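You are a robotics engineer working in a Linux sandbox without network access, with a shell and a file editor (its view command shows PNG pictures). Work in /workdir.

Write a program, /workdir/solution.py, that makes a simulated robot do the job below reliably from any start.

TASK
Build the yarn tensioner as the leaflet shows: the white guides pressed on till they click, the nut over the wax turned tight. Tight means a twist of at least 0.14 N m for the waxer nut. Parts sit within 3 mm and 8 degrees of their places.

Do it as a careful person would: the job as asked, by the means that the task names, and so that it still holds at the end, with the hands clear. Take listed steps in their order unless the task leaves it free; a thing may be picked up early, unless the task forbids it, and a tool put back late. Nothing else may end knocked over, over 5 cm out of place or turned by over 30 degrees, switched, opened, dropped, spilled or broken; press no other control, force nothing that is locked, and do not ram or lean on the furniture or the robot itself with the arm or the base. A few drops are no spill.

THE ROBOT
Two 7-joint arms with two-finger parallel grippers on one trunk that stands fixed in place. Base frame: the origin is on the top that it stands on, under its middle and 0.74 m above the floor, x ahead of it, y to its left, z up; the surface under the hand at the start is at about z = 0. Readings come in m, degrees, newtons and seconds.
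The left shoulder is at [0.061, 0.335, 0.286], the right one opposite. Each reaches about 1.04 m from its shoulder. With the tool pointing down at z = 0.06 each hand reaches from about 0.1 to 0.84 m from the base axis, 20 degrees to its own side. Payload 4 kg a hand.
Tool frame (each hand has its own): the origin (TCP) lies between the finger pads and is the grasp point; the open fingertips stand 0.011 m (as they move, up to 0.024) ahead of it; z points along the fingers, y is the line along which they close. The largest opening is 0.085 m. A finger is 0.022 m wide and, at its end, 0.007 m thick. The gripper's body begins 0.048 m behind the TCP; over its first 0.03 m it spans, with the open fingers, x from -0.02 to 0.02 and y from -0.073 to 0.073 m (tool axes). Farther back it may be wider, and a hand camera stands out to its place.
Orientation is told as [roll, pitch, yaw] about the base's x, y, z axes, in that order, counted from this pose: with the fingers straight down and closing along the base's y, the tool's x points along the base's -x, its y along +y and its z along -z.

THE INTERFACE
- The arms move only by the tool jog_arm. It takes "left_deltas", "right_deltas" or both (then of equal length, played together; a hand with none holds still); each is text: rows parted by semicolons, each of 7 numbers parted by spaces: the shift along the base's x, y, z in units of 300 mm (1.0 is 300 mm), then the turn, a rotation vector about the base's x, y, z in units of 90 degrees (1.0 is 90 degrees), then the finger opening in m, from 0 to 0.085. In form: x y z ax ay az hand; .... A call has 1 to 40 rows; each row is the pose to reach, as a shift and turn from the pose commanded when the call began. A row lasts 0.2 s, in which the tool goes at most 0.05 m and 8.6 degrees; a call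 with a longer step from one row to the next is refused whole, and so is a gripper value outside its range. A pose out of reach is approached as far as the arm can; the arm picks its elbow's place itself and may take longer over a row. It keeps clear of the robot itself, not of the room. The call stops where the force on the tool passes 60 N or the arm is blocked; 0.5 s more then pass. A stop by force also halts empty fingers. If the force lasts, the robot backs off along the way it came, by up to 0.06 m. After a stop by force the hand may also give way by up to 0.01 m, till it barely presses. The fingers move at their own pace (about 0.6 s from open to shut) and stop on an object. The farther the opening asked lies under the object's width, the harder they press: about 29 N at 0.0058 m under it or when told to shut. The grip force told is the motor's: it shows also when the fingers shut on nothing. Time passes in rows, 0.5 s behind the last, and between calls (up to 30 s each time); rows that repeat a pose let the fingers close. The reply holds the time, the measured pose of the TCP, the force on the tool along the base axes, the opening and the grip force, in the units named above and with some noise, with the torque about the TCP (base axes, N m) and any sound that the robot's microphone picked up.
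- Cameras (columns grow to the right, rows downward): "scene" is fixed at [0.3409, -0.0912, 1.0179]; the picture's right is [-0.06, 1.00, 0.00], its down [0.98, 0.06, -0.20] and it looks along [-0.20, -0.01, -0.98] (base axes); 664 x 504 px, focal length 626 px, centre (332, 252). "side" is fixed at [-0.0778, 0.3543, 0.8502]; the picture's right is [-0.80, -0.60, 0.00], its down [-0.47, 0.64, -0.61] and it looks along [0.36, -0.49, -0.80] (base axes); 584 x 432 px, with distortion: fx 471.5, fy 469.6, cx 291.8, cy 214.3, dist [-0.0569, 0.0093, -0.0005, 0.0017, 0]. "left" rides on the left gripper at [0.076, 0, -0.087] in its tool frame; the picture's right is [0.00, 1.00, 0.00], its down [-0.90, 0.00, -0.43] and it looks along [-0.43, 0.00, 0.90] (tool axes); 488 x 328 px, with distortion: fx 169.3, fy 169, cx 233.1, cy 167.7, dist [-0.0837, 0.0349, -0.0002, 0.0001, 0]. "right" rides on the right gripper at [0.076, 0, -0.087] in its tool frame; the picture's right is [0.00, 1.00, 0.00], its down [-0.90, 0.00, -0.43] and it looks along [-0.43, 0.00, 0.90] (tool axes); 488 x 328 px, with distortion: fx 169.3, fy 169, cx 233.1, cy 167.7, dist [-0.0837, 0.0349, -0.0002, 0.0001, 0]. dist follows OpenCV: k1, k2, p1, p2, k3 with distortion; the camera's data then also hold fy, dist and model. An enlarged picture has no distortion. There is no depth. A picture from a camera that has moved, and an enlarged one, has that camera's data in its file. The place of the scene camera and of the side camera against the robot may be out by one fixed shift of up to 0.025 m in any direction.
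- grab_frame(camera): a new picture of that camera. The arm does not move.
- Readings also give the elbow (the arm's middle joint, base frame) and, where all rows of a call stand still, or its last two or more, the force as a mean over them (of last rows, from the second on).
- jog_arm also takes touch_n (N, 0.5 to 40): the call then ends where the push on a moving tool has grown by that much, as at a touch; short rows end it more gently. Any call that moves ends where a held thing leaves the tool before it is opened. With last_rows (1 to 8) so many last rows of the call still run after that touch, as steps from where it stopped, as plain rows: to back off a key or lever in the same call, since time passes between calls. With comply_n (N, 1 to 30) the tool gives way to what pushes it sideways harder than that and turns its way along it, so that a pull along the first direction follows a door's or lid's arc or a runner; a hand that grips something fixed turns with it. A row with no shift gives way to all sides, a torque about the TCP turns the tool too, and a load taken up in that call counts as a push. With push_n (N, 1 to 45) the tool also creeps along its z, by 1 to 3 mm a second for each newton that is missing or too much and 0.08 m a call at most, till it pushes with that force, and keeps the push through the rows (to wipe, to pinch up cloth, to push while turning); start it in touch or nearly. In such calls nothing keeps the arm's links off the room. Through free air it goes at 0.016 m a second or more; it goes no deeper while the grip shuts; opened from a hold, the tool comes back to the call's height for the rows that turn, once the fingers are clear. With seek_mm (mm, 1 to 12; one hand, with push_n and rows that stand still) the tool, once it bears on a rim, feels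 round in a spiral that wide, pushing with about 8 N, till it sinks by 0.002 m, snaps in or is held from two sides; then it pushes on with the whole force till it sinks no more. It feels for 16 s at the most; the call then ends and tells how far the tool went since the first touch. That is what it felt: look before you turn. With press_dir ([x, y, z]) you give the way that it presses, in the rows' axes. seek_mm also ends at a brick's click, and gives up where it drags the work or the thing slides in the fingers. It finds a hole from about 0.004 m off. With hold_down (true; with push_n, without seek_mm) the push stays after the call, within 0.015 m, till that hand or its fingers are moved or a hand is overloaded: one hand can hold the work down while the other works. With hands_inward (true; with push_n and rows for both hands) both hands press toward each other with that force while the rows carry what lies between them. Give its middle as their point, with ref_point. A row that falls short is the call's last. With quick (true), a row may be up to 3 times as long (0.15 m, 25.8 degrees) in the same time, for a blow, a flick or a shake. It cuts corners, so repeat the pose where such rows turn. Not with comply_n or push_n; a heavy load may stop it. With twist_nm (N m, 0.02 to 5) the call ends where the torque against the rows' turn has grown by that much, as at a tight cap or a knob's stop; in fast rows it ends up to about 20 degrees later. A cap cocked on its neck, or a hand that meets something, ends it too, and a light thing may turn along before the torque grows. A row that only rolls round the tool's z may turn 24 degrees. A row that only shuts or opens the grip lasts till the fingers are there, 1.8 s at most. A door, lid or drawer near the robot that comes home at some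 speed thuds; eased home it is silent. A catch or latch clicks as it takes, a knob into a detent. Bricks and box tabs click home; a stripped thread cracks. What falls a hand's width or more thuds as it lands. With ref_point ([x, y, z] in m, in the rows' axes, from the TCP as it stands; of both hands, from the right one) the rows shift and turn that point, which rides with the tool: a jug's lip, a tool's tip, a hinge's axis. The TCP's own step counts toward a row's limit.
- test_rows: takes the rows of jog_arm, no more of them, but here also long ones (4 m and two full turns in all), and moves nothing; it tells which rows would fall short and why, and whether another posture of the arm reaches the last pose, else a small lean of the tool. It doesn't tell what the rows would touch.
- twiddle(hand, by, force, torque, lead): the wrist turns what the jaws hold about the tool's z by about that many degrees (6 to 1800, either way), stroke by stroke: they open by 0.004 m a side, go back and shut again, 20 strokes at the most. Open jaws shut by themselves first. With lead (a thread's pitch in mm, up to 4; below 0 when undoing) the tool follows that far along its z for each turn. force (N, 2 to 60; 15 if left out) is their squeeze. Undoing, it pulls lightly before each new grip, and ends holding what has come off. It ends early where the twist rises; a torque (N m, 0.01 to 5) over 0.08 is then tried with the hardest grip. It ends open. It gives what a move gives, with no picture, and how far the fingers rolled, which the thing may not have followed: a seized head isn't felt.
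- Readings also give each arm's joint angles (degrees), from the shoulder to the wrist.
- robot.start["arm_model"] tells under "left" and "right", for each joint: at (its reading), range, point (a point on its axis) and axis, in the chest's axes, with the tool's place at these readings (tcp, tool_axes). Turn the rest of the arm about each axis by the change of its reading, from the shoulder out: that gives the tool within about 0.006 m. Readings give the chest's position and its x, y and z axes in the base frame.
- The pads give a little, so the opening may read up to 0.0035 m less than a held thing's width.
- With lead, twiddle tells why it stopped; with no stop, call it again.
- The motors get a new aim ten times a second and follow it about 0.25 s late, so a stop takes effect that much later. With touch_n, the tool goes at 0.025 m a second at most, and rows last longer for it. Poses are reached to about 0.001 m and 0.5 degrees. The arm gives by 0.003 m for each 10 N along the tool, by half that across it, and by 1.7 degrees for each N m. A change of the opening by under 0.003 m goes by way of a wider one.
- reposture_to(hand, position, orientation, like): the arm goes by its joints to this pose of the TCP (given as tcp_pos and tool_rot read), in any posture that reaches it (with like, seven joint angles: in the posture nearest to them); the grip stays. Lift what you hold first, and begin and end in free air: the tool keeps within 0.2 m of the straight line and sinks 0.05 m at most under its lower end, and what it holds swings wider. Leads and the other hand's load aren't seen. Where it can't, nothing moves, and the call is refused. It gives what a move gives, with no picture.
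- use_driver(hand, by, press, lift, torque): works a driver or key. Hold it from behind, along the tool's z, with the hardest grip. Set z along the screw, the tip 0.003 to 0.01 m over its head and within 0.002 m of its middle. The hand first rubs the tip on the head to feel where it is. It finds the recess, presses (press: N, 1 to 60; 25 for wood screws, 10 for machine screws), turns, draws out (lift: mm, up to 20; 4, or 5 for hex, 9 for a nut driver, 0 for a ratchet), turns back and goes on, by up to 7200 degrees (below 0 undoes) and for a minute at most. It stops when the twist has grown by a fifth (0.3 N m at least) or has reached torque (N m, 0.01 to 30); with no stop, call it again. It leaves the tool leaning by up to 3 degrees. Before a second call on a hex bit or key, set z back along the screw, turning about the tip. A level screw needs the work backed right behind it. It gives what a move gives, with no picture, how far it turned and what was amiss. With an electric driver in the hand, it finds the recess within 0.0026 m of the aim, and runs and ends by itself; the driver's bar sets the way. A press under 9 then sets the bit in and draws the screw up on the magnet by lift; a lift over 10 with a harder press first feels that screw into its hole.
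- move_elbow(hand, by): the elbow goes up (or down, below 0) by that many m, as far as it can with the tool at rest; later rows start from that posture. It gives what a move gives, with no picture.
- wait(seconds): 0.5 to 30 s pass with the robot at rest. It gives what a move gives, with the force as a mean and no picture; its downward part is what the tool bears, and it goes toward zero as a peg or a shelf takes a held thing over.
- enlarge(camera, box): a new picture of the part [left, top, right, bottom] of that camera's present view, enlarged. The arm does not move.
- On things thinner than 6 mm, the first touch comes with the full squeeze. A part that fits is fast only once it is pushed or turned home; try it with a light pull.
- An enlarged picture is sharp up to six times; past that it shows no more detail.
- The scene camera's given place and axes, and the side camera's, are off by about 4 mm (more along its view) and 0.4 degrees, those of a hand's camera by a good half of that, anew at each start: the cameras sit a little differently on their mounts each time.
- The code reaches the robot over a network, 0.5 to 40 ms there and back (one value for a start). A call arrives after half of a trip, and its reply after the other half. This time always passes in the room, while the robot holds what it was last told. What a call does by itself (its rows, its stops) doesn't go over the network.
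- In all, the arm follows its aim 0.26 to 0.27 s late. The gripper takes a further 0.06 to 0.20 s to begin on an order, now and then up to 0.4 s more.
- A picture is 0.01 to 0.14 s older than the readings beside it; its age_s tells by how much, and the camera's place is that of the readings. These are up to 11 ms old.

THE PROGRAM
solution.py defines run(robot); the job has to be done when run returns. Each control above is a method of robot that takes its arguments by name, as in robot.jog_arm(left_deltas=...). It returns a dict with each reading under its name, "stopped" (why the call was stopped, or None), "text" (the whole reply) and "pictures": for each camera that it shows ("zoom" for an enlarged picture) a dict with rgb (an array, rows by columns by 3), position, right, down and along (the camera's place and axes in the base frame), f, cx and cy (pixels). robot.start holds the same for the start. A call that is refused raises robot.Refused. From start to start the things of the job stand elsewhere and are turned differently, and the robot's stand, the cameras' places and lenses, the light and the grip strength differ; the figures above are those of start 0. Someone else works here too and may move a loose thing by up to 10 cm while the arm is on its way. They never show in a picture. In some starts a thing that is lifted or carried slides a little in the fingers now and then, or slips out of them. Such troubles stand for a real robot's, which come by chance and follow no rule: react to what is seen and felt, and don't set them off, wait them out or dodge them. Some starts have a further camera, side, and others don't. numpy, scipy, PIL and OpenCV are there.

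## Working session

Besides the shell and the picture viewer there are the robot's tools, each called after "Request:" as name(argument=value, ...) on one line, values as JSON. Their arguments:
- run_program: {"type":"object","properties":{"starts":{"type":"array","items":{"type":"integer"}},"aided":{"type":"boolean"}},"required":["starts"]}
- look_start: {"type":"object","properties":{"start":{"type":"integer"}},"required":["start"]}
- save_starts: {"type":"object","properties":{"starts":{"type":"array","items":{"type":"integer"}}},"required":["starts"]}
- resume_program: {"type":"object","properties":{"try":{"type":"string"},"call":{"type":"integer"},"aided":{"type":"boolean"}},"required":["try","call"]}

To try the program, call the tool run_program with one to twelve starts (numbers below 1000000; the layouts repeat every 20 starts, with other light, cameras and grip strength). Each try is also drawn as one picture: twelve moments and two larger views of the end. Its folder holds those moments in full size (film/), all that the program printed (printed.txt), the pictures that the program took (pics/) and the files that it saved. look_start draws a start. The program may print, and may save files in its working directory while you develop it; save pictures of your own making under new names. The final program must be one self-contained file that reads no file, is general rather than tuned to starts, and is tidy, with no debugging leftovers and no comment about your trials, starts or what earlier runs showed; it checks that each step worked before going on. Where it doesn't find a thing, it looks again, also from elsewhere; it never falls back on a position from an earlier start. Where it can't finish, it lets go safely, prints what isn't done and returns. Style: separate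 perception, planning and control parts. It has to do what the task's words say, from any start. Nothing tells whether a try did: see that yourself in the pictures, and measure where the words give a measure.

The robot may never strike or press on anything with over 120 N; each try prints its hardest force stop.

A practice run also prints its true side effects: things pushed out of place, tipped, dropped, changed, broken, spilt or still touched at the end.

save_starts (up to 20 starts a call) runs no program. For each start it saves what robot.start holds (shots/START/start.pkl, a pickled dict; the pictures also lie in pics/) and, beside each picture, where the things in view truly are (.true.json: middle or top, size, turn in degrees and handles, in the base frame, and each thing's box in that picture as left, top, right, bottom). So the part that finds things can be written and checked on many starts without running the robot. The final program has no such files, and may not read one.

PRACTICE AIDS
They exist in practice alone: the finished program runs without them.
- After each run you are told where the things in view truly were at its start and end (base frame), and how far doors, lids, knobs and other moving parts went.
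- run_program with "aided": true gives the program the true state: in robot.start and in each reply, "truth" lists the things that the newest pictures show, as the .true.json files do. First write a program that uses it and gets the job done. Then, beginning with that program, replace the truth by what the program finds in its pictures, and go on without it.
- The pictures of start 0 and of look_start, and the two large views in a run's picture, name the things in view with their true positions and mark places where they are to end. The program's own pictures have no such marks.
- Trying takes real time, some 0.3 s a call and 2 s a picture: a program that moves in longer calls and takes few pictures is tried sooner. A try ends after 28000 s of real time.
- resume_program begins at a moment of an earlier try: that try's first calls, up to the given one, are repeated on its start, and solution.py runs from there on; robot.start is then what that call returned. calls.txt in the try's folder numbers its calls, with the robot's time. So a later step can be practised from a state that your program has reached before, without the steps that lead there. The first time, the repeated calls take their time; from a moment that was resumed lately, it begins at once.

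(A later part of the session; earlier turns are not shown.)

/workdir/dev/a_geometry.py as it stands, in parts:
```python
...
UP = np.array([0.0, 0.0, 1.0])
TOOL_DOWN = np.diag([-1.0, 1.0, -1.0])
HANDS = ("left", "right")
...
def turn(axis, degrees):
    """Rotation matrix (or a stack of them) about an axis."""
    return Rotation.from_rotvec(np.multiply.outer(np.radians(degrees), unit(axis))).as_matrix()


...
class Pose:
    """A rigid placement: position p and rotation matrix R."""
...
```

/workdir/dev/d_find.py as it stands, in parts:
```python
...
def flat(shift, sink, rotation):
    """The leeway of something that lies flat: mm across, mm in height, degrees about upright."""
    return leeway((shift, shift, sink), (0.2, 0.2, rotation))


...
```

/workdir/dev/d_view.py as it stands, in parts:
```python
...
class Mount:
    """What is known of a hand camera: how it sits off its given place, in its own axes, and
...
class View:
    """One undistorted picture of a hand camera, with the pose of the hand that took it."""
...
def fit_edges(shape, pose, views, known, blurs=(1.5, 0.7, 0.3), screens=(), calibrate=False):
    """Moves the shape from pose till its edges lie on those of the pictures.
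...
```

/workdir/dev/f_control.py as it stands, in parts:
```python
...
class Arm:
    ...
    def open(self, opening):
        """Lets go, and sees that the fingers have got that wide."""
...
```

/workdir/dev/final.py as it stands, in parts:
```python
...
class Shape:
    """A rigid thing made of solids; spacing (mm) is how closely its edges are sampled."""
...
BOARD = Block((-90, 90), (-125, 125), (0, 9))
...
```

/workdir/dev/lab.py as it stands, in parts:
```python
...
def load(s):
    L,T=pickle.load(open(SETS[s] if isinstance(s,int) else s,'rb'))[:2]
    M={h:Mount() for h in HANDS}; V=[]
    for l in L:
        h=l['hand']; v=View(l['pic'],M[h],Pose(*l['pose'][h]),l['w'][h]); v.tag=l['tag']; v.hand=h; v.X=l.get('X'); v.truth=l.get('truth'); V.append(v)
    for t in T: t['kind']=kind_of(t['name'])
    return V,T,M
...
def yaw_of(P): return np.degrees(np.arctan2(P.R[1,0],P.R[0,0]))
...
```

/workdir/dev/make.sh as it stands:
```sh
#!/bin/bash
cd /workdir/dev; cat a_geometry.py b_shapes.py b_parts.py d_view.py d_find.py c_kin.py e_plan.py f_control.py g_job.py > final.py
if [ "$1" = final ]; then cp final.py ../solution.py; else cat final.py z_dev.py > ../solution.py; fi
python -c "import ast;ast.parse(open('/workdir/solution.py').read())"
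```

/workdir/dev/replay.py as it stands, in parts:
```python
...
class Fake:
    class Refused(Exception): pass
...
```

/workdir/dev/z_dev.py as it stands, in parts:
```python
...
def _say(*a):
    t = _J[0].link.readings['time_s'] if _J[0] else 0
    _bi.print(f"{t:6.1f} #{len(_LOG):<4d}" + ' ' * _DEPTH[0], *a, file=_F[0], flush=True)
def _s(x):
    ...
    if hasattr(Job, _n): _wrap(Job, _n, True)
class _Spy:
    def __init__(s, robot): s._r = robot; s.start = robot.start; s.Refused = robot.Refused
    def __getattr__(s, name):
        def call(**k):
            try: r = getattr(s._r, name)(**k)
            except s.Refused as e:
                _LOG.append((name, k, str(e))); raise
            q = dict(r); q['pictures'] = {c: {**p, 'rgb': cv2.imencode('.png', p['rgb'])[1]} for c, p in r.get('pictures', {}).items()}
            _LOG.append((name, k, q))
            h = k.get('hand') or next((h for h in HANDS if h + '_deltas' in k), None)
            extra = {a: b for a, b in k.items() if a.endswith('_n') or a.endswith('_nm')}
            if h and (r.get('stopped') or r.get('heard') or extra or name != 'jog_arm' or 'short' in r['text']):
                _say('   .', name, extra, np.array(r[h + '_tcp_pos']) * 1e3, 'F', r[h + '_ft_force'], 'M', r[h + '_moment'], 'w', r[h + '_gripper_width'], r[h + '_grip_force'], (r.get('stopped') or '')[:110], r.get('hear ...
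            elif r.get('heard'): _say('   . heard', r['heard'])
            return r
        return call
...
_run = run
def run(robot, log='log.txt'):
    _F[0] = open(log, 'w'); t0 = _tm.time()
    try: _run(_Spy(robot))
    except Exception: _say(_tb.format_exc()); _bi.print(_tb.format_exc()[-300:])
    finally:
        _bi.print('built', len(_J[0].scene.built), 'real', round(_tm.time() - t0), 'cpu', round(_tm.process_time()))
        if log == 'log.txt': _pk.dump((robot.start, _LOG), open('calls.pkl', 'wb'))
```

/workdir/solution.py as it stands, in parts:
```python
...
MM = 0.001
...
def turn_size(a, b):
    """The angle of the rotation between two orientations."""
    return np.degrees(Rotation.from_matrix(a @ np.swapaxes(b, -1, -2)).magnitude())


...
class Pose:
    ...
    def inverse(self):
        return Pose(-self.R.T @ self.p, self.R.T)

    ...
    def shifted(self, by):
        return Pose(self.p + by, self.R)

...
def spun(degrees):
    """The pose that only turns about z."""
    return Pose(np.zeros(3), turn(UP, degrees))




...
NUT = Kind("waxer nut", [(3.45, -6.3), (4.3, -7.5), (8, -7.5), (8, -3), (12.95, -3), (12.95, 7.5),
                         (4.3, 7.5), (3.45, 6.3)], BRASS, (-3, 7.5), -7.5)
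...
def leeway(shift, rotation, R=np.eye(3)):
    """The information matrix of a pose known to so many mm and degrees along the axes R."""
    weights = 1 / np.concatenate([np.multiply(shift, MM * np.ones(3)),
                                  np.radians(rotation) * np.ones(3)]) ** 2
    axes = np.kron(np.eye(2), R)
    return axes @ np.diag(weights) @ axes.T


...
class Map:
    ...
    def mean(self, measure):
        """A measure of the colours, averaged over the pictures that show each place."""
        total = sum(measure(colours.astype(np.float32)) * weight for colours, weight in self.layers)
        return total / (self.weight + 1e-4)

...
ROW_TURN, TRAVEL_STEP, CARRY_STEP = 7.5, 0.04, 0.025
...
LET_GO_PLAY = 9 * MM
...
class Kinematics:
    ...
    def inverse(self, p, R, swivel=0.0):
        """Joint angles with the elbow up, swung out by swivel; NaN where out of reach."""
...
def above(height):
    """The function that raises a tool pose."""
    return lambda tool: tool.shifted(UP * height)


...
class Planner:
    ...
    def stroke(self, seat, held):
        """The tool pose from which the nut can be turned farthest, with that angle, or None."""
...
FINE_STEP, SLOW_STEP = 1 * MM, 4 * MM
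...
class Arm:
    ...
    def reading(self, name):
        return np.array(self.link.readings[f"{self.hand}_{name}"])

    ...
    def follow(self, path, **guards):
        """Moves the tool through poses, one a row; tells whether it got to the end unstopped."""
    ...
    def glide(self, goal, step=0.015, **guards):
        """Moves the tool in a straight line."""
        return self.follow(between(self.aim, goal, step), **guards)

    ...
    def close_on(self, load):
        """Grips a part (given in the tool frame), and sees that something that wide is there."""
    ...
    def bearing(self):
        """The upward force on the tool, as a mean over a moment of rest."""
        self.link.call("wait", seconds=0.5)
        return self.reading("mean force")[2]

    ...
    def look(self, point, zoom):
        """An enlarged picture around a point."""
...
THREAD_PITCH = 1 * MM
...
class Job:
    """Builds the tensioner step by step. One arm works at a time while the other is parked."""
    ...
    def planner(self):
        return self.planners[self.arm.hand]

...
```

```bash
cd /workdir/runs/009_start1; cat printed.txt; ls film; ls pics | wc -l; sed -n '330,346p' calls.txt | cut -c1-200; cat ../../dev/lab.py
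```

```text
~~^^^^^^^^^^^^^^^
  File "solution.py", line 1845, in attempt
    self.screw_tight(seat)
    ~~~~~~~~~~~~~~~~^^^^^^
  File "solution.py", line 2043, in g
    try: r = f(*a, **k)
             ~^^^^^^^^^
  File "solution.py", line 1979, in screw_tight
    raise NotImplementedError
NotImplementedError

built 10 real 1484 cpu 141
00_0s.png
01_27s.png
02_64s.png
03_91s.png
04_148s.png
05_187s.png
06_222s.png
07_279s.png
08_347s.png
09_429s.png
10_531s.png
11_646s.png
282
330 558.8 s jog_arm
331 558.8 s enlarge
332 562.7 s jog_arm
333 562.7 s enlarge
334 565.6 s jog_arm
335 565.6 s enlarge
336 571.1 s jog_arm
337 571.2 s enlarge
338 580.0 s jog_arm
339 580.1 s enlarge
340 581.3 s jog_arm
341 582.7 s jog_arm
342 585.2 s jog_arm
343 586.9 s jog_arm
344 588.0 s jog_arm
345 589.6 s jog_arm
346 589.6 s enlarge
import sys, pickle, time, glob, os
for _f in os.environ.get('PARTS','a_geometry b_shapes b_parts d_view d_find').split():
    if os.path.exists(f'/workdir/dev/{_f}.py'): exec(compile(open(f'/workdir/dev/{_f}.py').read(),_f,'exec'))
np.set_printoptions(precision=2,suppress=True,linewidth=190)
def mont(ims,n,path,scale=1):
    H=max(i.shape[0] for i in ims);W=max(i.shape[1] for i in ims)
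    ims=[cv2.copyMakeBorder(i,0,H-i.shape[0],0,W-i.shape[1],0) for i in ims]
    while len(ims)%n: ims.append(np.zeros_like(ims[0]))
    m=np.vstack([np.hstack(ims[k:k+n]) for k in range(0,len(ims),n)])
    if scale!=1: m=cv2.resize(m,None,fx=scale,fy=scale,interpolation=cv2.INTER_AREA if scale<1 else cv2.INTER_CUBIC)
    cv2.imwrite(path,m[...,::-1])
SETS={int(p.split('start')[1].split('/')[0]):p for p in glob.glob('/workdir/runs/00[56]_start*/log.pkl')}
NAME={'steel':'disc','brass':'cup','red':'red','blue':'blue','wax roll':'wax','wax cover':'cover','porcelain':'guide','waxer nut':'nut','tensioner bed':'bed','tensioner leaflet':'leaflet','waxer parts':'board','disc board':'board'}
def kind_of(n): return next((v for k,v in NAME.items() if n.startswith(k)),n)
def load(s):
    L,T=pickle.load(open(SETS[s] if isinstance(s,int) else s,'rb'))[:2]
    M={h:Mount() for h in HANDS}; V=[]
    for l in L:
        h=l['hand']; v=View(l['pic'],M[h],Pose(*l['pose'][h]),l['w'][h]); v.tag=l['tag']; v.hand=h; v.X=l.get('X'); v.truth=l.get('truth'); V.append(v)
    for t in T: t['kind']=kind_of(t['name'])
    return V,T,M
def bed_truth(T):
    t=[t for t in T if t['kind']=='bed'][0]; return Pose(np.array([*t['centre'][:2],0.]),turn(UP,t['yaw']))
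def overlay(v,items,k=2,crop=None,gain=1.0):
    im=cv2.convertScaleAbs(cv2.resize(v.rgb,None,fx=k,fy=k,interpolation=cv2.INTER_CUBIC),alpha=gain)
    for shape,pose in items:
        P=pose.apply(shape.edges(pose.local(v.camera.p))[0]); P=P[v.sees(P)]
        for u in (v.project(P)+.5)*k-.5: cv2.circle(im,tuple(int(x*16) for x in u),12,(255,0,255),-1,cv2.LINE_AA,4)
    if crop is not None:
        X,r=crop; u=(v.project(X)+.5)*k; r=int(r/v.pixel_size(X)*k)
        im=cv2.getRectSubPix(im,(2*r,2*r),(float(u[0]),float(u[1])))
    return im
FLAT=lambda s=10,a=3: leeway((s,s,.01),(.01,.01,a))
KN=dict(guide=GUIDE,disc=DISC,cup=CUP,red=RED,blue=BLUE,wax=WAX,cover=COVER,nut=NUT); NK={v:k for k,v in KN.items()}; SHAPES={k:v.shape for k,v in KN.items()}
def yaw_of(P): return np.degrees(np.arctan2(P.R[1,0],P.R[0,0]))
def tilt_of(P): return angle_between(P.axis,UP)
def scene_of(T,parts=False):
    sc=Scene([IDENTITY.shifted([.06,y,0]) for y in(.33,-.33)])
    flat=lambda t:Pose(np.array([*t['centre'][:2],0.]),turn(UP,t['yaw']))
    sc.boards=[flat(t) for t in T if t['kind']=='board']; sc.bed=bed_truth(T)
    L=flat([t for t in T if t['kind']=='leaflet'][0]); sc.leaflet=L.shifted(L.R@[0,-.096,0])
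    return sc
```

View /workdir/runs/009_start1/film.png

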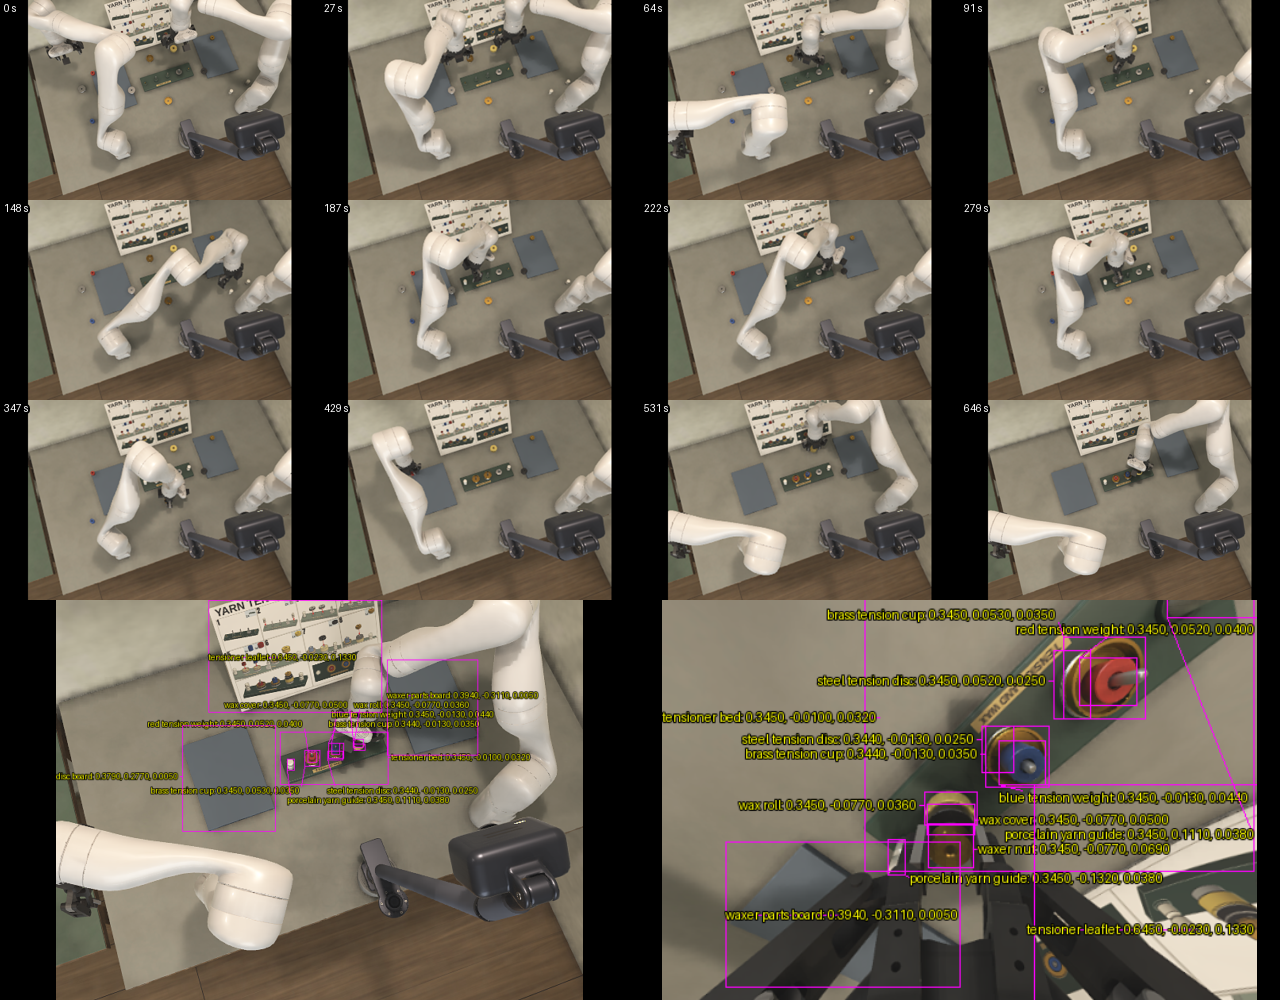

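```bash
cd /workdir; cat > tmp/t21.py <<'E'
import sys; sys.path.insert(0,'dev')
from lab import *
st,L=pickle.load(open('runs/009_start1/calls.pkl','rb'))
def pose(r,h): return Pose(np.array(r[h+'_tcp_pos']),Rotation.from_euler('xyz',r[h+'_tool_rot'],degrees=True).as_matrix()@TOOL_DOWN)
B=Pose(np.array([.3893,-.3086,0]),turn(UP,88.2)); M={h:Mount() for h in HANDS}; rd=dict(st)
S=Shape(BOARD,spacing=4)
for i,(n,k,r) in enumerate(L):
    if isinstance(r,str): continue
    rd.update(r)
    if n!='enlarge': continue
    h=k['camera']; p=dict(r['pictures']['zoom']); p['rgb']=cv2.imdecode(p['rgb'],1)
    v=View(p,M[h],pose(rd,h),rd[h+'_gripper_width'])
    f=fit_edges(S,B,[v],flat(8,.1,1),(4,2,1,.5))
    if f.extent>.08: print(i+1,rd['time_s'],h,(f.pose.p*1e3).round(1),round(yaw_of(f.pose),1),round(f.score,2),round(f.extent,2))
E
OMP_NUM_THREADS=1 python tmp/t21.py
```

```text
2 0.0 right [ 390.5 -307.5    0. ] 88.4 0.69 1.0
10 19.6 left [ 391.  -307.9   -0. ] 87.8 0.56 0.44
13 21.4 left [ 390.9 -306.4   -0. ] 88.0 0.56 0.66
16 23.7 right [ 390.1 -308.9   -0. ] 88.2 0.64 0.31
19 25.6 right [ 390.5 -308.3   -0. ] 88.2 0.65 0.64
22 27.4 right [ 388.3 -308.9   -0. ] 88.2 0.66 0.86
35 42.9 right [ 388.8 -309.4   -0. ] 88.2 0.75 0.63
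36 42.9 right [ 388.8 -308.4   -0. ] 88.3 0.83 0.31
38 44.8 right [ 389.4 -308.6   -0.1] 88.2 0.7 0.62
39 44.8 right [ 389.4 -308.1   -0. ] 88.3 0.8 0.3
41 46.7 right [ 389.6 -308.2   -0. ] 88.3 0.7 0.35
42 46.7 right [ 389.6 -308.2   -0. ] 88.2 0.79 0.15
49 69.6 right [ 388.9 -307.5    0. ] 88.4 0.55 0.33
53 75.1 right [ 390.2 -307.3    0. ] 87.7 0.5 0.26
59 92.0 left [ 390.1 -306.1   -0. ] 87.9 0.64 0.27
67 103.6 left [ 387.8 -310.9    0. ] 87.9 0.72 0.18
115 216.2 left [ 388.6 -309.4    0. ] 88.0 0.72 0.5
118 217.7 left [ 389.7 -309.4   -0. ] 88.0 0.69 0.43
129 234.7 left [ 386.9 -309.    -0. ] 87.8 0.61 0.4
175 308.5 left [ 390.6 -308.7   -0. ] 87.6 0.44 0.2
186 324.6 left [ 389.4 -306.2   -0. ] 87.9 0.52 0.24
289 494.9 right [ 389.3 -309.4   -0. ] 88.1 0.47 0.33
292 496.7 right [ 389.2 -310.4   -0. ] 87.7 0.45 0.17
300 511.7 right [ 392.9 -307.6   -0. ] 88.3 0.27 0.11
317 538.6 right [ 391.1 -309.6   -0. ] 88.1 0.54 0.36
320 540.4 right [ 391.8 -308.5    0. ] 88.6 0.51 0.31
328 555.4 right [ 391.6 -309.9   -0. ] 88.2 0.58 0.31
331 558.8 right [ 390.8 -310.2   -0. ] 88.1 0.6 0.24
333 562.7 right [ 391.9 -306.3   -0. ] 88.4 0.61 0.33
335 565.6 right [ 391.8 -308.5   -0. ] 88.4 0.59 0.29
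337 571.1 right [ 388.4 -309.1   -0. ] 88.4 0.59 0.2
339 580.0 right [ 391.7 -307.5    0. ] 88.1 0.57 0.29
346 589.6 right [ 398.  -309.9   -0. ] 88.1 0.75 0.39
348 593.9 right [ 397.1 -312.7   -0. ] 87.7 0.71 0.43
351 595.5 right [ 398.  -311.3   -0. ] 88.3 0.67 0.38
359 609.0 right [ 397.1 -312.8   -0. ] 87.7 0.77 0.3
362 612.7 right [ 393.8 -312.9   -0. ] 87.9 0.82 0.3
364 616.7 right [ 396.6 -309.9    0. ] 87.8 0.83 0.19
366 625.3 right [ 394.9 -313.7    0. ] 89.3 0.73 0.19
373 634.3 right [ 394.8 -312.5   -0. ] 87.9 0.78 0.15
376 639.9 right [ 396.8 -310.    -0. ] 87.7 0.75 0.2
379 641.9 right [ 396.9 -309.9   -0. ] 87.8 0.75 0.14
```

```bash
cd /workdir; grep -l twiddle dev/*.py runs/*/solution.py; cat dev/ex6.py; cat runs/008_start4/printed.txt | cut -c1-330 | tail -30; cat runs/007_start4/printed.txt | cut -c1-330 | tail -30
```

```text
dev/ex5.py
runs/007_start4/solution.py
def run(robot):
    h='right'; f=open('log.txt','w')
    import builtins; pr=builtins.print; builtins.print=lambda *a,**k:(pr(*a,file=f),f.flush())
    S=dict(w=0.010)
    def jog(ds,**kw):
        rows=";".join(" ".join(f"{x:.6f}" for x in [*(np.array(d)*1e-3/0.3),0,0,0,S['w']]) for d in ds)
        r=robot.jog_arm(right_deltas=rows,**kw); return r
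    def tail(r): return r['text'].split('chest axes')[1].split('\n',1)[1:]
    for n in (8,14,17,20,25):
        r=jog([[0,0,0]]*5,push_n=n); print(n,r['right_tcp_pos'],r['right_mean force'],tail(r),[k for k in r if 'right' not in k and 'left' not in k])
    S['w']=0.03; jog([[0,0,0]]); r=jog([[0,0,30],[0,0,60],[0,0,90]])
    cmd=np.array(r['right_tcp_pos'])*1e3
    def st(ds,tag='',**kw):
        nonlocal cmd
        r=jog(ds,**kw); cmd=cmd+ds[-1]; print(tag,ds[-1],len(ds),r['time_s'],np.round(np.array(r['right_tcp_pos'])*1e3-cmd,1),r['right_tool_rot'],r['right_joint angles']); return r
    for i in range(3): st([[0,0,0]]*3,'hold')
    for d in([.3,0,0],[-.3,0,0],[0,.3,0],[0,-.3,0],[0,0,-1],[0,0,1]):
        for i in range(6): st([d],'step')
    for i in range(4): st([[0,0,-2*k] for k in range(1,11)],'down'); st([[0,0,0]]*2,'hold')
    for i in range(4): st([[0,0,2*k] for k in range(1,11)],'up')
    for i in range(8): st([[0,0,-2*k] for k in range(1,6)],'downtouch',touch_n=5)
    for i in range(2): st([[0,0,20],[0,0,40]],'up')
    for i in range(6): st([[20*(-1)**i,0,0]],'x20'); st([[0,0,0]],'hold')
```

```bash
cd /workdir; cat dev/ex5.py | cut -c1-260; cat runs/007_start4/log.txt | cut -c1-300 | tail -32
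```

```text
def run(robot):
    b=B(robot); T=robot.start['truth']; h='right'
    f=open('log.txt','w')
    import builtins; pr=builtins.print; builtins.print=lambda *a,**k:(pr(*a,file=f),f.flush())
    def find(n,near): return min([t for t in T if n in t['name']],key=lambda t:np.hypot(t['centre'][0]-near[0],t['centre'][1]-near[1]))
    bed=find('bed',(0,0)); bc=np.array(bed['centre']); bx=heading(bed['yaw'])
    def fix(p,R):
        for i in range(2): b.move(h,p,R,hold=1)
    def pick(t,d,yaw):
        c=np.array(t['centre']); top=t['foot_top_z'][1]; z=max(t['foot_top_z'][0]+.0255,top+.012)
        b.w[h]=d+.016; R=down(yaw)
        b.go(h,[c[0],c[1],.11],R); b.r=robot.move_elbow(hand=h,by=.2); b.move(h,[c[0],c[1],z+.03],R); b.move(h,[c[0],c[1],z],R,step=.012,hold=1)
        b.move(h,w=max(0,d-.008)); b.move(h,[c[0],c[1],.12]); return z-t['foot_top_z'][0]
    def txt(): print('   TEXT',b.r['text'].replace('\n',' | ')[:900])
    def put(s,foot,ztip,zseat,d,yaw,off=(0,0),fine=True):
        p=bc+bx*s+[off[0],off[1],0]; R=down(yaw)
        b.go(h,[p[0],p[1],.12],R); fix([p[0],p[1],ztip+foot+.005],R); b.zoom(h,np.array([p[0],p[1],ztip]),3,'over')
        z=ztip+foot+.005
        while z>zseat+foot-.003:
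            z-=.003 if fine else .05
            z=max(z,zseat+foot-.0031)
            b.move(h,[p[0],p[1],z],R,step=.002,hold=2,touch_n=6); print('    foot z',round((b.pose(h).p[2]-foot)*1e3,1),b.r[h+'_moment'])
            if b.r['stopped']: txt(); break
        return p,R
    def release(d):
        b.move(h,w=d+.012); P=b.pose(h); b.move(h,[P.p[0],P.p[1],.12]); b.zoom(h,P.p*[1,1,0]+[0,0,.03],3,'done')
    try:
        b.repost('left',[0.26,0.45,0.34],down(0)); b.repost(h,[0.26,-0.33,0.34],down(0))
        print('GUIDE'); foot=pick(find('guide',(.426,-.093)),.018,45); p,R=put(.124,foot,.033,.017,.018,90)
        for n in (8,15,25):
            b.move(h,hold=5,push_n=n); print(' push',n,round((b.pose(h).p[2]-foot)*1e3,1)); txt()
        release(.018)
        print('DISC'); foot=pick(find('steel',(.46,0)),.04,45); put(-.062,foot,.064,.024,.04,90,off=(.0015,0)); release(.04)
        print('CUP'); foot=pick(find('cup',(.2,0)),.04,90); put(-.062,foot,.064,.034,.04,90,fine=False); release(.04)
        print('BLUE'); foot=pick(find('blue',(.2,0)),.022,45); put(-.062,foot,.064,.037,.022,90,fine=False); release(.022)
        w=find('wax roll',(0,0))
        print('WAX'); foot=pick(w,.038,w['yaw']-90); put(.070,foot,.061,.024,.038,90); release(.038)
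        print('COVER'); foot=pick(find('cover',(0,0)),.034,20); put(.070,foot,.061,.042,.034,90,fine=False); release(.034)
        print('NUT'); foot=pick(find('waxer nut',(0,0)),.027,20); put(.070,foot,.061,.045,.027,90)
        for i in range(3):
            b.r=robot.twiddle(hand=h,by=720,force=15,torque=0.2,lead=1.0); txt(); print('    foot z',round((b.pose(h).p[2]-foot)*1e3,1),b.r['time_s']); b.zoom(h,b.pose(h).p+[0,0,-.02],3,'nut')
        release(.027)
    finally:
        pickle.dump((b.log,T),open('log.pkl','wb'))
go right t 146.1 err [ 2.  -0.8  1. ] 0.3 [25.5, 18.6, -11.3, 126.1, 6.6, 35.8, 48.7] [0.0, 0.6, 1.0] w 0.0335 23.8 None
move right t 147.0 err [-0.7 -0.9 -0.8] 0.3 [26.0, 22.8, -10.6, 128.6, 7.8, 29.3, 47.3] [0.2, -0.9, -0.5] w 0.0335 23.5 None
move right t 148.0 err [ 0.7  0.1 -0.6] 0.2 [26.6, 22.7, -10.2, 128.8, 8.3, 28.9, 46.6] [0.6, 0.1, 0.0] w 0.0335 23.5 None
move right t 150.2 err [ 0.8  0.1 17.2] 0.2 [27.1, 24.1, -9.8, 129.3, 8.9, 26.9, 46.1] [0.0, 0.3, -0.4] w 0.0335 23.8 stopped in row 8 (right hand): the force on the tool changed by as much as was asked; the commanded pose now lies on the row's line, as far along as the tool got
    foot z 56.1 [-0.02, 0.0, -0.01]
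   TEXT time_s: 150.2 | left_tcp_pos: [0.2599, 0.4498, 0.3401] | left_tool_rot: [0.1, -0.1, 179.9] | left_ft_force: [0.4, -0.8, -0.6] | left_moment: [0.01, 0.0, -0.01] | left_gripper_width: 0.0853 | left_grip_force: 0.1 | left_joint angles: [-30.1, -10.6, 0.9, 109.7, 0.1, 81.0, 31.1] | left_elbow: [
move right t 151.2 err [-0.8  0.4  0. ] 0.0 [27.2, 24.1, -9.8, 129.4, 8.9, 26.9, 45.9] [0.8, 0.0, 0.8] w 0.0467 0.0 None
move right t 152.2 err [ 0.5 -0.1  1. ] 0.1 [25.0, 18.3, -12.0, 126.6, 6.7, 35.3, 48.1] [-0.6, 0.0, 0.2] w 0.0467 0.1 None
NUT
 plan [  8.5  14.3  -0.  136.4   0.   29.3  11.5]
go right t 154.8 err [-0.1  0.2 -0.8] 0.4 [14.1, 14.4, 7.4, 136.5, -4.3, 29.5, 16.5] [0.0, -0.9, -0.4] w 0.0427 0.1 None
move right t 156.6 err [-0.9  0.   0.4] 0.2 [12.3, 22.2, 5.3, 139.9, -6.7, 18.0, 18.8] [0.2, 0.0, -0.8] w 0.0427 0.1 None
move right t 158.0 err [ 0.3 -0.7 -0.9] 0.2 [9.9, 28.8, 2.6, 141.2, -8.0, 9.9, 20.1] [-0.7, 0.2, -0.3] w 0.0427 0.1 None
move right t 159.7 err [0.3 0.  0.1] 0.4 [10.6, 28.8, 3.1, 141.2, -7.8, 10.1, 19.9] [0.0, 0.6, 0.9] w 0.0268 23.7 None
move right t 160.8 err [0.1 1.4 1.6] 0.1 [15.8, 12.2, 8.4, 135.6, -3.0, 32.2, 15.0] [-0.3, -0.2, -0.2] w 0.0268 23.2 None
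 plan [ 34.9  17.9  -0.  126.8  -0.   35.2  55.1]
go right t 163.4 err [-1.5 -0.4 -2.1] 0.2 [26.7, 18.6, -10.0, 126.8, 5.6, 35.0, 49.2] [-0.3, -0.5, -0.5] w 0.0268 23.5 None
move right t 164.4 err [ 0.4 -0.3 -0.8] 0.1 [27.4, 22.5, -9.1, 128.5, 7.0, 29.6, 48.0] [0.6, -0.9, -0.8] w 0.0268 23.2 None
move right t 165.4 err [ 0.6 -0.2  1. ] 0.1 [27.3, 22.2, -9.2, 128.3, 6.9, 29.9, 48.0] [0.2, 0.0, -0.3] w 0.0268 22.8 None
move right t 167.0 err [ 0.5 -0.4  0.1] 0.1 [27.5, 22.8, -9.1, 128.6, 7.2, 29.1, 47.8] [0.5, 0.1, -0.6] w 0.0268 23.5 None
    foot z 63.1 [0.0, 0.01, 0.02]
move right t 168.2 err [ 0.8  1.7 -0.1] 0.1 [27.8, 23.4, -9.0, 128.6, 7.3, 28.4, 47.5] [1.0, 0.0, -0.7] w 0.0268 23.2 stopped in row 3 (right hand): the force on the tool changed by as much as was asked; the commanded pose now lies on the row's line, as far along as the tool got
    foot z 59.9 [-0.03, -0.03, 0.0]
   TEXT time_s: 168.2 | left_tcp_pos: [0.2599, 0.4497, 0.3401] | left_tool_rot: [0.1, -0.1, 179.9] | left_ft_force: [0.5, 0.2, 0.4] | left_moment: [-0.03, 0.0, -0.01] | left_gripper_width: 0.0853 | left_grip_force: 0.0 | left_joint angles: [-30.1, -10.6, 1.0, 109.7, 0.1, 81.0, 31.1] | left_elbow: [-
   TEXT time_s: 217.6 | left_tcp_pos: [0.2599, 0.4497, 0.3401] | left_tool_rot: [0.1, -0.1, 179.9] | left_ft_force: [-0.5, 0.6, -0.5] | left_mean force: [0.07, -0.24, 0.07] | left_moment: [0.0, 0.04, 0.01] | left_gripper_width: 0.0853 | left_grip_force: 0.0 | left_joint angles: [-30.1, -10.6, 1.0, 1
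    foot z 57.6 217.6
   TEXT time_s: 276.5 | left_tcp_pos: [0.2599, 0.4497, 0.3401] | left_tool_rot: [0.1, -0.1, 179.9] | left_ft_force: [-0.2, 0.2, -0.5] | left_mean force: [0.05, -0.14, -0.04] | left_moment: [-0.01, -0.03, 0.02] | left_gripper_width: 0.0853 | left_grip_force: 0.1 | left_joint angles: [-30.1, -10.6, 1.
    foot z 55.5 276.5
   TEXT time_s: 330.8 | left_tcp_pos: [0.2599, 0.4497, 0.3401] | left_tool_rot: [0.1, -0.1, 179.9] | left_ft_force: [0.3, 0.2, -0.8] | left_mean force: [0.11, -0.11, 0.03] | left_moment: [-0.01, 0.0, 0.01] | left_gripper_width: 0.0853 | left_grip_force: 0.0 | left_joint angles: [-30.0, -10.6, 1.0, 1
    foot z 54.0 330.8
move right t 332.1 err [ 0.   0.  -0.1] 0.0 [55.7, 25.6, 26.7, 128.8, -21.2, 31.0, -82.1] [-0.5, -0.4, 0.1] w 0.0397 0.0 None
move right t 333.1 err [ 0.2 -0.3  1.4] 0.1 [59.7, 19.8, 31.0, 126.2, -15.5, 38.7, -87.2] [0.2, 1.1, 0.2] w 0.0397 0.1 None
```

```bash
cd /workdir/dev; python - <<'E'
s=open('z_dev.py').read()
s=s.replace('''class _Spy:
    def __init__(s, robot): s._r = robot; s.start = robot.start; s.Refused = robot.Refused
''','''class _Hybrid:
    def __init__(s, robot):
        d, n = open('/workdir/tmp/resume.txt').read().split()
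        s.start, log = _pk.load(open(f'/workdir/runs/{d}/calls.pkl', 'rb')); s._log = log[:int(n)]; s._r = robot; s.Refused = robot.Refused
    def __getattr__(s, name):
        if not s._log: return getattr(s._r, name)
        def call(**k):
            n, kk, r = s._log.pop(0)
            assert n == name, ('diverged', len(_LOG), n, name)
            if isinstance(r, str): raise s.Refused(r)
            r = dict(r); r['pictures'] = {c: {**p, 'rgb': cv2.imdecode(p['rgb'], 1)} for c, p in r['pictures'].items()}
            return r
        return call
class _Spy:
    def __init__(s, robot): s._r = robot; s.start = robot.start; s.Refused = robot.Refused
''')
s=s.replace("""    try: _run(_Spy(robot))
""","""    if robot.start['time_s'] > 1: robot = _Hybrid(robot)
    try: _run(_Spy(robot))
""")
s=s.replace("'M', r[h + '_moment'], 'w'","'M', r[h + '_moment'], 'R', r[h + '_tool_rot'], r.get(h + '_mean force', ''), 'w'")
open('z_dev.py','w').write(s)
E
cat > ../tmp/nutexp.py <<'E'

def _turn(self, degrees, step, **guards):
    arm = self.arm
    nut = Pose(self.nut_axis, np.eye(3))
    angles = np.linspace(0, degrees, int(np.ceil(abs(degrees) / step)) + 1)[1:]
    sink = THREAD_PITCH / 360 if arm.load else 0.0
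    a0 = arm.aim
    ok = arm.follow([(nut @ spun(-angle) @ nut.inverse() @ arm.aim).shifted(-UP * sink * angle) for angle in angles], **guards)
    return ok, turn_size(a0.R, arm.aim.R)
def _exp(self, seat):
    arm = self.arm; held = arm.load
    self.nut_axis = (arm.aim @ held.pose).p
    sweep = self.planner.stroke(seat, held.pose)[1]; _say('sweep', sweep, 'bearing', arm.bearing())
    def pull():
        a = arm.aim; ok = arm.glide(above(4 * MM)(a), 0.4 * MM, touch_n=2); _say('pull free' if ok else 'pull held', (arm.aim.p - a.p) * 1e3, arm.bearing()); arm.glide(a, FINE_STEP); _say('back', arm.bearing())
    pull()
    total = 0
    for i in range(25):
        ok, a = _turn(self, sweep, ROW_TURN if total < 1700 else 2.5, twist_nm=0.07); total += a
        _say('stroke', i, ok, a, total, 'bearing', arm.bearing(), arm.reading('mean force'), arm.reading('moment'))
        if i == 0: pull()
        arm.open(held.kind.width + LET_GO_PLAY)
        _turn(self, -a, ROW_TURN)
        if i % 4 == 3 or not ok: _say('seen', _s(fit_edges(NUT.shape, arm.pose @ held.pose, [arm.look(self.nut_axis, 3)], leeway(1.5, 1), (1.2, .6, .3))), _s(arm.pose @ held.pose))
        arm.close_on(held); _say('closed', arm.bearing(), arm.reading('mean force'))
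        if not ok: break
    for t in (0.1, 0.14, 0.18):
        ok, a = _turn(self, 60, 1.0, twist_nm=t)
        ms = []
        for k in range(8): arm.bearing(); ms.append(arm.reading('moment')[2])
        _say('tighten', t, ok, a, np.mean(ms), ms)
        arm.open(held.kind.width + LET_GO_PLAY); _turn(self, -a, ROW_TURN); arm.close_on(held)
    self.secured = True
Job.screw_tight = _exp
E
./make.sh; cat ../tmp/nutexp.py >> ../solution.py; echo "009_start1 381" > ../tmp/resume.txt; tail -2 ../runs/009_start1/calls.txt
```

```text
380 644.3 s jog_arm
381 646.0 s jog_arm
```

Request:
resume_program(try="009_start1", call=381)

```text
start 1: the program ran to its end; ended at 942 s after 142 calls; force stops 0; side effects: none; picture: runs/010_start1/film.png
truly, at the start (base frame, m): tensioner bed middle [0.345, -0.01, 0.032], turned -90.0 degrees; steel tension disc middle [0.334, 0.191, 0.014], turned 155.0 degrees; brass tension cup middle [0.48, 0.041, 0.005], turned -176.0 degrees; red tension weight middle [0.493, 0.358, 0.017], turned 132.0 degrees; steel tension disc middle [0.431, 0.438, 0.005], turned -65.0 degrees; brass tension cup middle [0.218, 0.028, 0.005], turned -76.0 degrees; blue tension weight middle [0.242, 0.43, 0.012], turned -30.0 degrees; wax roll middle [0.491, -0.101, 0.009], turned -176.0 degrees; wax cover middle [0.31, -0.209, 0.012], turned 27.0 degrees; porcelain yarn guide middle [0.154, -0.296, 0.018], turned -120.0 degrees; porcelain yarn guide middle [0.173, -0.401, 0.018], turned 147.0 degrees; waxer nut middle [0.478, -0.325, 0.017], turned 43.0 degrees; disc board middle [0.379, 0.277, 0.005], turned -89.0 degrees; tensioner leaflet middle [0.645, -0.023, 0.133], turned -90.0 degrees; waxer parts board middle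 [0.389, -0.308, 0.005], turned -92.0 degrees
truly, at the end (base frame, m): tensioner bed middle [0.345, -0.01, 0.032], turned -90.0 degrees; steel tension disc middle [0.345, 0.051, 0.025], turned 65.0 degrees; brass tension cup middle [0.345, -0.013, 0.035], turned 91.0 degrees; red tension weight middle [0.345, 0.052, 0.04], turned 40.0 degrees; steel tension disc middle [0.345, -0.013, 0.025], turned -140.0 degrees; brass tension cup middle [0.345, 0.053, 0.035], turned -61.0 degrees; blue tension weight middle [0.345, -0.013, 0.044], turned -125.0 degrees; wax roll middle [0.346, -0.076, 0.036], turned 180.0 degrees; wax cover middle [0.346, -0.077, 0.05], turned -60.0 degrees; porcelain yarn guide middle [0.345, 0.111, 0.038], turned 150.0 degrees; porcelain yarn guide middle [0.345, -0.132, 0.038], turned 150.0 degrees; waxer nut middle [0.345, -0.077, 0.063], turned -39.0 degrees
built 11 real 1473 cpu 135
```

```bash
cd /workdir/runs/010_start1; sed -n '/#381 .*lower True/,$p' log.txt | cut -c1-260 | sed 's/stopped in row/ROW/; s/the commanded pose.*//' ; cat printed.txt
```

```text
 646.0 #381    = lower True 
 674.9 #382   sweep 150 bearing 0.34
 674.9 #383      . jog_arm {'touch_n': 2} [344.4 -76.   86.5] F [-0.8, 0.6, 0.4] M [0.0, 0.01, 0.02] R [-0.1, 0.5, -45.2]  w 0.0267 23.8 ROW 3 (right hand): the force on the tool changed by as much as was asked; 
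 677.3 #384   pull held [0.  0.  0.4] -0.15
 679.1 #386   back 0.01
 679.1 #387      . jog_arm {'twist_nm': 0.07} [346.4 -77.2  86. ] F [0.3, -0.4, 0.2] M [-0.03, 0.01, -0.03] R [0.1, 0.4, 164.9]  w 0.0267 24.0   
 684.6 #388   stroke 0 True 150.00000000000003 150.00000000000003 bearing 0.09 [ 0.11 -0.8   0.09] [-0.03  0.01 -0.07]
 684.6 #389      . jog_arm {'touch_n': 2} [346.4 -77.2  86. ] F [-0.9, -1.0, -0.2] M [-0.03, 0.01, 0.0] R [0.1, 0.4, 165.0]  w 0.0267 24.0 ROW 3 (right hand): the force on the tool changed by as much as was asked; 
 687.0 #390   pull held [0.   0.   0.32] 0.46
 688.8 #392   back 0.48
 697.4 #396   closed 0.17 [-0.14 -0.13  0.17]
 697.4 #397      . jog_arm {'twist_nm': 0.07} [345.3 -77.1  85.2] F [-0.6, -0.4, -0.8] M [-0.02, 0.04, 0.02] R [0.2, 0.2, 164.8]  w 0.0268 29.5   
 702.9 #398   stroke 1 True 150.00000000000003 300.00000000000006 bearing 0.25 [-0.92 -0.13  0.25] [-0.02  0.   -0.06]
 710.6 #402   closed 0.44 [-0.37 -0.62  0.44]
 710.6 #403      . jog_arm {'twist_nm': 0.07} [345.9 -77.2  84.7] F [-0.2, -3.0, 0.1] M [-0.03, -0.05, 0.04] R [0.2, 0.3, 164.5]  w 0.0268 24.5   
 716.2 #404   stroke 2 True 150.00000000000003 450.0000000000001 bearing 0.47 [-1.17 -3.73  0.47] [ 0.05 -0.04 -0.02]
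 723.8 #408   closed 1.06 [-0.98 -2.49  1.06]
 723.8 #409      . jog_arm {'twist_nm': 0.07} [345.6 -77.   84.5] F [-1.3, -4.3, 1.2] M [-0.01, -0.01, -0.01] R [0.3, 0.2, 164.7]  w 0.0269 24.1   
 729.4 #410   stroke 3 True 150.00000000000003 600.0000000000001 bearing 0.77 [-1.28 -3.11  0.77] [-0.01 -0.03  0.06]
 735.3 #413   seen fit<[345.4 -76.7  65.9] z[0. 0. 1.] x119.8>s0.76 e1.00 <[345.7 -76.3  65.4] z[ 0. -0.  1.] x119.8>
 737.8 #415   closed 0.83 [-1.31 -2.33  0.83]
 737.8 #416      . jog_arm {'twist_nm': 0.07} [345.6 -77.1  84. ] F [-2.3, -3.8, 2.7] M [0.01, -0.03, 0.01] R [0.3, 0.1, 164.5]  w 0.0268 29.5   
 743.4 #417   stroke 4 True 150.00000000000003 750.0000000000001 bearing 3.19 [-2.01 -2.86  3.19] [-0.02 -0.04  0.01]
 751.7 #421   closed -0.1 [-2.02 -1.84 -0.1 ]
 751.7 #422      . jog_arm {'twist_nm': 0.07} [346.  -77.   83.2] F [0.1, 0.1, -0.1] M [-0.02, -0.03, -0.05] R [0.2, 0.3, 164.8]  w 0.027 23.9   
 758.1 #423   stroke 5 True 150.00000000000006 900.0000000000002 bearing 0.03 [-0.16 -0.53  0.03] [-0.02  0.02 -0.03]
 766.9 #427   closed 1.12 [-1.94 -2.04  1.12]
 766.9 #428      . jog_arm {'twist_nm': 0.07} [345.8 -77.   83.3] F [-3.2, -0.6, 0.0] M [-0.02, 0.01, 0.01] R [0.1, 0.3, 164.7]  w 0.0268 24.3   
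 772.5 #429   stroke 6 True 150.00000000000003 1050.0000000000002 bearing 0.37 [-2.37  0.03  0.37] [-0.07 -0.02  0.05]
 780.7 #433   closed 0.05 [0.01 0.28 0.05]
 780.7 #434      . jog_arm {'twist_nm': 0.07} [345.7 -76.9  82.1] F [-1.7, -2.0, 0.9] M [0.0, -0.06, 0.02] R [0.2, 0.1, 164.9]  w 0.0269 29.4   
 786.2 #435   stroke 7 True 150.00000000000006 1200.0000000000002 bearing -0.14 [-2.05 -2.69 -0.14] [ 0.09 -0.04  0.01]
 792.0 #438   seen fit<[345.3 -77.   64.4] z[-0.  0.  1.] x120.1>s0.75 e1.00 <[346.4 -76.7  64.6] z[ 0. -0.  1.] x120.1>
 794.0 #440   closed 0.35 [-1.67 -1.85  0.35]
 794.0 #441      . jog_arm {'twist_nm': 0.07} [345.3 -77.   82.6] F [-2.8, -1.4, -0.6] M [-0.01, 0.03, 0.01] R [0.1, 0.1, 165.1]  w 0.0267 24.2   
 799.6 #442   stroke 8 True 150.00000000000003 1350.0000000000002 bearing 0.53 [-2.63 -1.31  0.53] [-0.02  0.03  0.01]
 807.6 #446   closed 0.82 [-1.84 -2.06  0.82]
 807.6 #447      . jog_arm {'twist_nm': 0.07} [346. -77.  82.] F [-0.9, -0.7, -0.4] M [-0.03, -0.01, -0.01] R [0.1, 0.3, 164.8]  w 0.0269 30.0   
 813.2 #448   stroke 9 True 150.00000000000003 1500.0000000000002 bearing 0.33 [-0.48 -0.47  0.33] [-0.03 -0.01 -0.01]
 821.1 #452   closed -0.24 [-0.56 -0.56 -0.24]
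 821.1 #453      . jog_arm {'twist_nm': 0.07} [345.7 -77.1  81.6] F [-2.5, -1.6, 0.1] M [-0.01, 0.02, 0.03] R [0.1, 0.1, 164.8]  w 0.027 24.1   
 826.7 #454   stroke 10 True 150.00000000000003 1650.0000000000002 bearing 0.45 [-2.81 -0.89  0.45] [-0.08  0.05  0.01]
 834.3 #458   closed 0.03 [-1.43 -1.18  0.03]
 834.3 #459      . jog_arm {'twist_nm': 0.07} [345.8 -77.1  81.1] F [-2.4, -3.4, -0.1] M [0.06, -0.03, 0.04] R [0.3, 0.2, 164.7]  w 0.0269 29.7   
 840.0 #460   stroke 11 True 150.00000000000003 1800.0000000000002 bearing 0.83 [-1.86 -3.31  0.83] [0.07 0.02 0.01]
 845.9 #463   seen fit<[345.3 -76.8  62.5] z[-0.    0.01  1.  ] x119.8>s0.77 e1.00 <[345.4 -76.1  62.5] z[ 0. -0.  1.] x119.8>
 848.2 #465   closed 0.75 [-2.03 -1.8   0.75]
 848.2 #466      . jog_arm {'twist_nm': 0.07} [346.2 -76.5  81.2] F [0.8, -0.2, 0.0] M [0.02, 0.01, 0.04] R [0.1, 0.2, -145.2]  w 0.0266 24.3   
 856.8 #467      . jog_arm {'twist_nm': 0.07} [346.1 -77.2  80.9] F [-0.7, -3.5, 1.0] M [0.02, 0.01, -0.01] R [0.2, 0.1, 164.8]  w 0.0266 24.3   
 862.3 #468   stroke 12 True 150.00000000000003 1950.0000000000002 bearing 0.98 [-1.14 -2.91  0.98] [ 0.09 -0.02  0.03]
 870.5 #472   closed 0.2 [-0.56 -0.55  0.2 ]
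 870.5 #473      . jog_arm {'twist_nm': 0.07} [344.9 -76.   80.6] F [-0.3, 0.5, 0.5] M [0.0, -0.04, -0.05] R [0.2, 0.2, -92.2]  w 0.0266 29.4 ROW 20 (right hand): the torque grew by the amount asked; 
 876.5 #474   stroke 13 False 47.031249999999936 1997.0312500000002 bearing 0.14 [-0.29  0.08  0.14] [-0.01 -0.03 -0.09]
 879.4 #477   seen fit<[345.3 -77.1  62. ] z[-0.  0.  1.] x120.3>s0.75 e1.00 <[345.  -77.2  62.3] z[-0. -0.  1.] x120.3>
 881.9 #479   closed -0.31 [ 0.21  0.02 -0.31]
 881.9 #480      . jog_arm {'twist_nm': 0.1} [344.7 -76.9  81.3] F [0.3, -0.4, 0.3] M [-0.02, -0.01, -0.03] R [0.5, 0.1, -47.9]  w 0.0259 29.6 ROW 4 (right hand): the torque grew by the amount asked; 
 892.3 #488   tighten 0.1 False 2.812499999999995 0.045000000000000005 [np.float64(-0.01), np.float64(0.0), np.float64(0.06), np.float64(0.04), np.float64(0.1), np.float64(0.05), np.float64(0.06), np.float64(0.06)]
 896.0 #492      . jog_arm {'twist_nm': 0.14} [344.6 -76.7  81.4] F [0.0, -0.6, -0.7] M [-0.04, 0.0, -0.07] R [0.3, 0.1, -48.3]  w 0.0259 29.6 ROW 5 (right hand): the torque grew by the amount asked; 
 906.9 #500   tighten 0.14 False 3.1874999999999942 -0.08 [np.float64(-0.1), np.float64(-0.06), np.float64(-0.08), np.float64(-0.1), np.float64(-0.08), np.float64(-0.08), np.float64(-0.07), np.float64(-0.07)]
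 910.2 #504      . jog_arm {'twist_nm': 0.18} [344.5 -76.5  81.2] F [0.4, -0.3, -1.1] M [0.04, 0.01, 0.07] R [0.3, -0.1, -52.9]  w 0.0259 29.0 ROW 9 (right hand): the torque grew by the amount asked; 
 923.0 #512   tighten 0.18 False 7.812499999999987 -0.0225 [np.float64(0.01), np.float64(-0.02), np.float64(-0.01), np.float64(-0.05), np.float64(-0.04), np.float64(-0.02), np.float64(-0.02), np.float64(-0.03)]
 929.2 #517   > check  the waxer nut on the waxer's stud
 932.3 #521    = fit_bed fit<[345.6  -9.7  -0.7] z[0. 0. 1.] x-89.9>s0.61 e1.49 
 932.3 #521    = find_on_post waxer nut<[345.9 -77.   62.1] z[-0.  0.  1.] x-89.9>c0.80 
 932.3 #521   = check waxer nut<[345.9 -77.   62.1] z[-0.  0.  1.] x-89.9>c0.80 
 932.3 #521  > inspect 
 940.4 #523     . move_elbow {} [ 159.4 -503.7  439.1] F [0.9, 0.4, 0.3] M [-0.03, -0.02, -0.01] R [-0.1, -0.2, 120.3]  w 0.0853 0.1   
built 11 real 1473 cpu 135
```

```bash
cd /workdir; cat tmp/t19.py; cat tmp/t20.py
```

```text
import os; os.environ['PARTS']='a_geometry b_shapes b_parts d_view d_find c_kin e_plan'
exec(open('/workdir/dev/lab.py').read())
import json
def truth_scene(s):
    T=json.load(open(glob.glob(f'shots/{s}/pics/*scene.true.json')[0])); T=T if isinstance(T,list) else T['things']
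    if s in SETS: T=pickle.load(open(SETS[s],'rb'))[1]
    for t in T: t['kind']=kind_of(t['name'])
    sc=scene_of(T)
    for t in T:
        if t['kind'] not in KN: continue
        k=KN[t['kind']]; c=np.array(t['centre'])
        if t['tilt']==0: P=Pose(c,turn(UP,t['yaw']))
        else:
            Ps=[Pose(c,frame_about(turn(UP,a)@turn([0,1,0],t['tilt'])@UP)) for a in range(0,360,10)]
            P=min(Ps,key=lambda P:abs(sc.resting(k,P).p[2]-c[2]))
            if t['tilt']==90: P=Pose(c,frame_about(heading(t['yaw']+AZ)))
        sc.loose.append(Part(k,P))
    st=pickle.load(open(f'shots/{s}/start.pkl','rb'))
    K={h:Kinematics(st['arm_model'][h],st['chest position']) for h in HANDS}
    return sc,planners_for(K,sc)
AZ=0
if __name__=='__main__':
  for s in map(int,sys.argv[1:]):
    sc,pl=truth_scene(s); active='right'; out=[]; t0=time.time()
    for seat in STEPS:
        c=[p for p in sc.loose if p.kind is seat.kind]
        if not c: out.append('none'); sc.built.append(seat); continue
        part=min(c,key=lambda p:np.linalg.norm(p.pose.p-(sc.bed@seat.pose).p)); t1=time.time()
        tr=plan_fitting(pl,part,seat,active); tag=''
        if not tr: tr=plan_relay(pl,part,seat,active); tag='RELAY'
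        if tr:
            active=tr.hand; P=pl[active]; g=part.pose@tr.grasp; w=part.kind.width
            r1=P.route(P.park,before(HOVER)(g),tr.opening); sc.loose.remove(part)
            r2=P.route(g.shifted(UP*LIFT),tr.goal.shifted(UP*(seat.travel+SIGHTING)),w,Part(part.kind,tr.grasp.inverse()))
            out.append('' if tr.cost<3 and r1 and r2 and not tag else f"{tag}{NK[seat.kind]}:{active[0]} {tr.cost:.1f}"+(f" p{angle_between(tr.grasp.axis,-UP):.0f}" if angle_between(tr.grasp.axis,-UP)>1 else '')+('' if r1 else ' NOROUTE1')+('' if r2 else ' NOROUTE2')+(f' {time.time()-t1:.0f}s' if time.time()-t1>5 else ''))
        else: out.append(f'FAIL {NK[seat.kind]} {part.pose.p} {tilt_of(part.pose):.0f} {time.time()-t1:.0f}s'); sc.loose.remove(part)
        sc.built.append(seat)
    print(s,round(time.time()-t0),' | '.join(o for o in out if o),flush=True)
__name__='x'; exec(open('tmp/t19.py').read())
def why(P,tool,opening,obs):
    q=P.joints([tool])[0]
    if not np.isfinite(P.strain([tool])[0]): return f'IK {q.round()}'
    nb=P.neighbour; P.neighbour=[]; g=[(P.room_for([tool],opening,[o])[0],i) for i,o in enumerate(obs+nb)]; P.neighbour=nb
    d,i=min(g); o=(obs+nb)[i]; return f'{d*1e3:.1f} {type(o[0]).__name__}#{i} {o[1].p}'
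if len(sys.argv)>1:
  sc,pl=truth_scene(int(sys.argv[1]))
  part=[p for p in sc.loose if tilt_of(p.pose)>80][0]; print(part.pose.p,part.pose.axis)
  for h in HANDS:
   P=pl[h]
   for pitch in (45,-45,60,-60,75):
    pose=part.pose; level=np.cross(UP,pose.axis); first=np.degrees(np.arctan2(-level @ pose.R[:, 0], level @ pose.R[:, 1]))
    spins=[spun(first+a) for a in range(0,360,15)]; H=holds(part.kind,pitch)
    tk=[P.take(part,[s@g for s in spins]) for c,g in H]; pt=[P.fitting(STEPS[0],g.inverse()) for c,g in H]
    print(h,pitch,len(H),''.join('T' if t else '.' for t in tk),''.join('P' if t else '.' for t in pt))
    g=H[-1][1]
    t=min([pose@s@g for s in spins],key=lambda t:t.axis[2]); print('     ',why(P,t,.034,sc.obstacles(but=part)))
```

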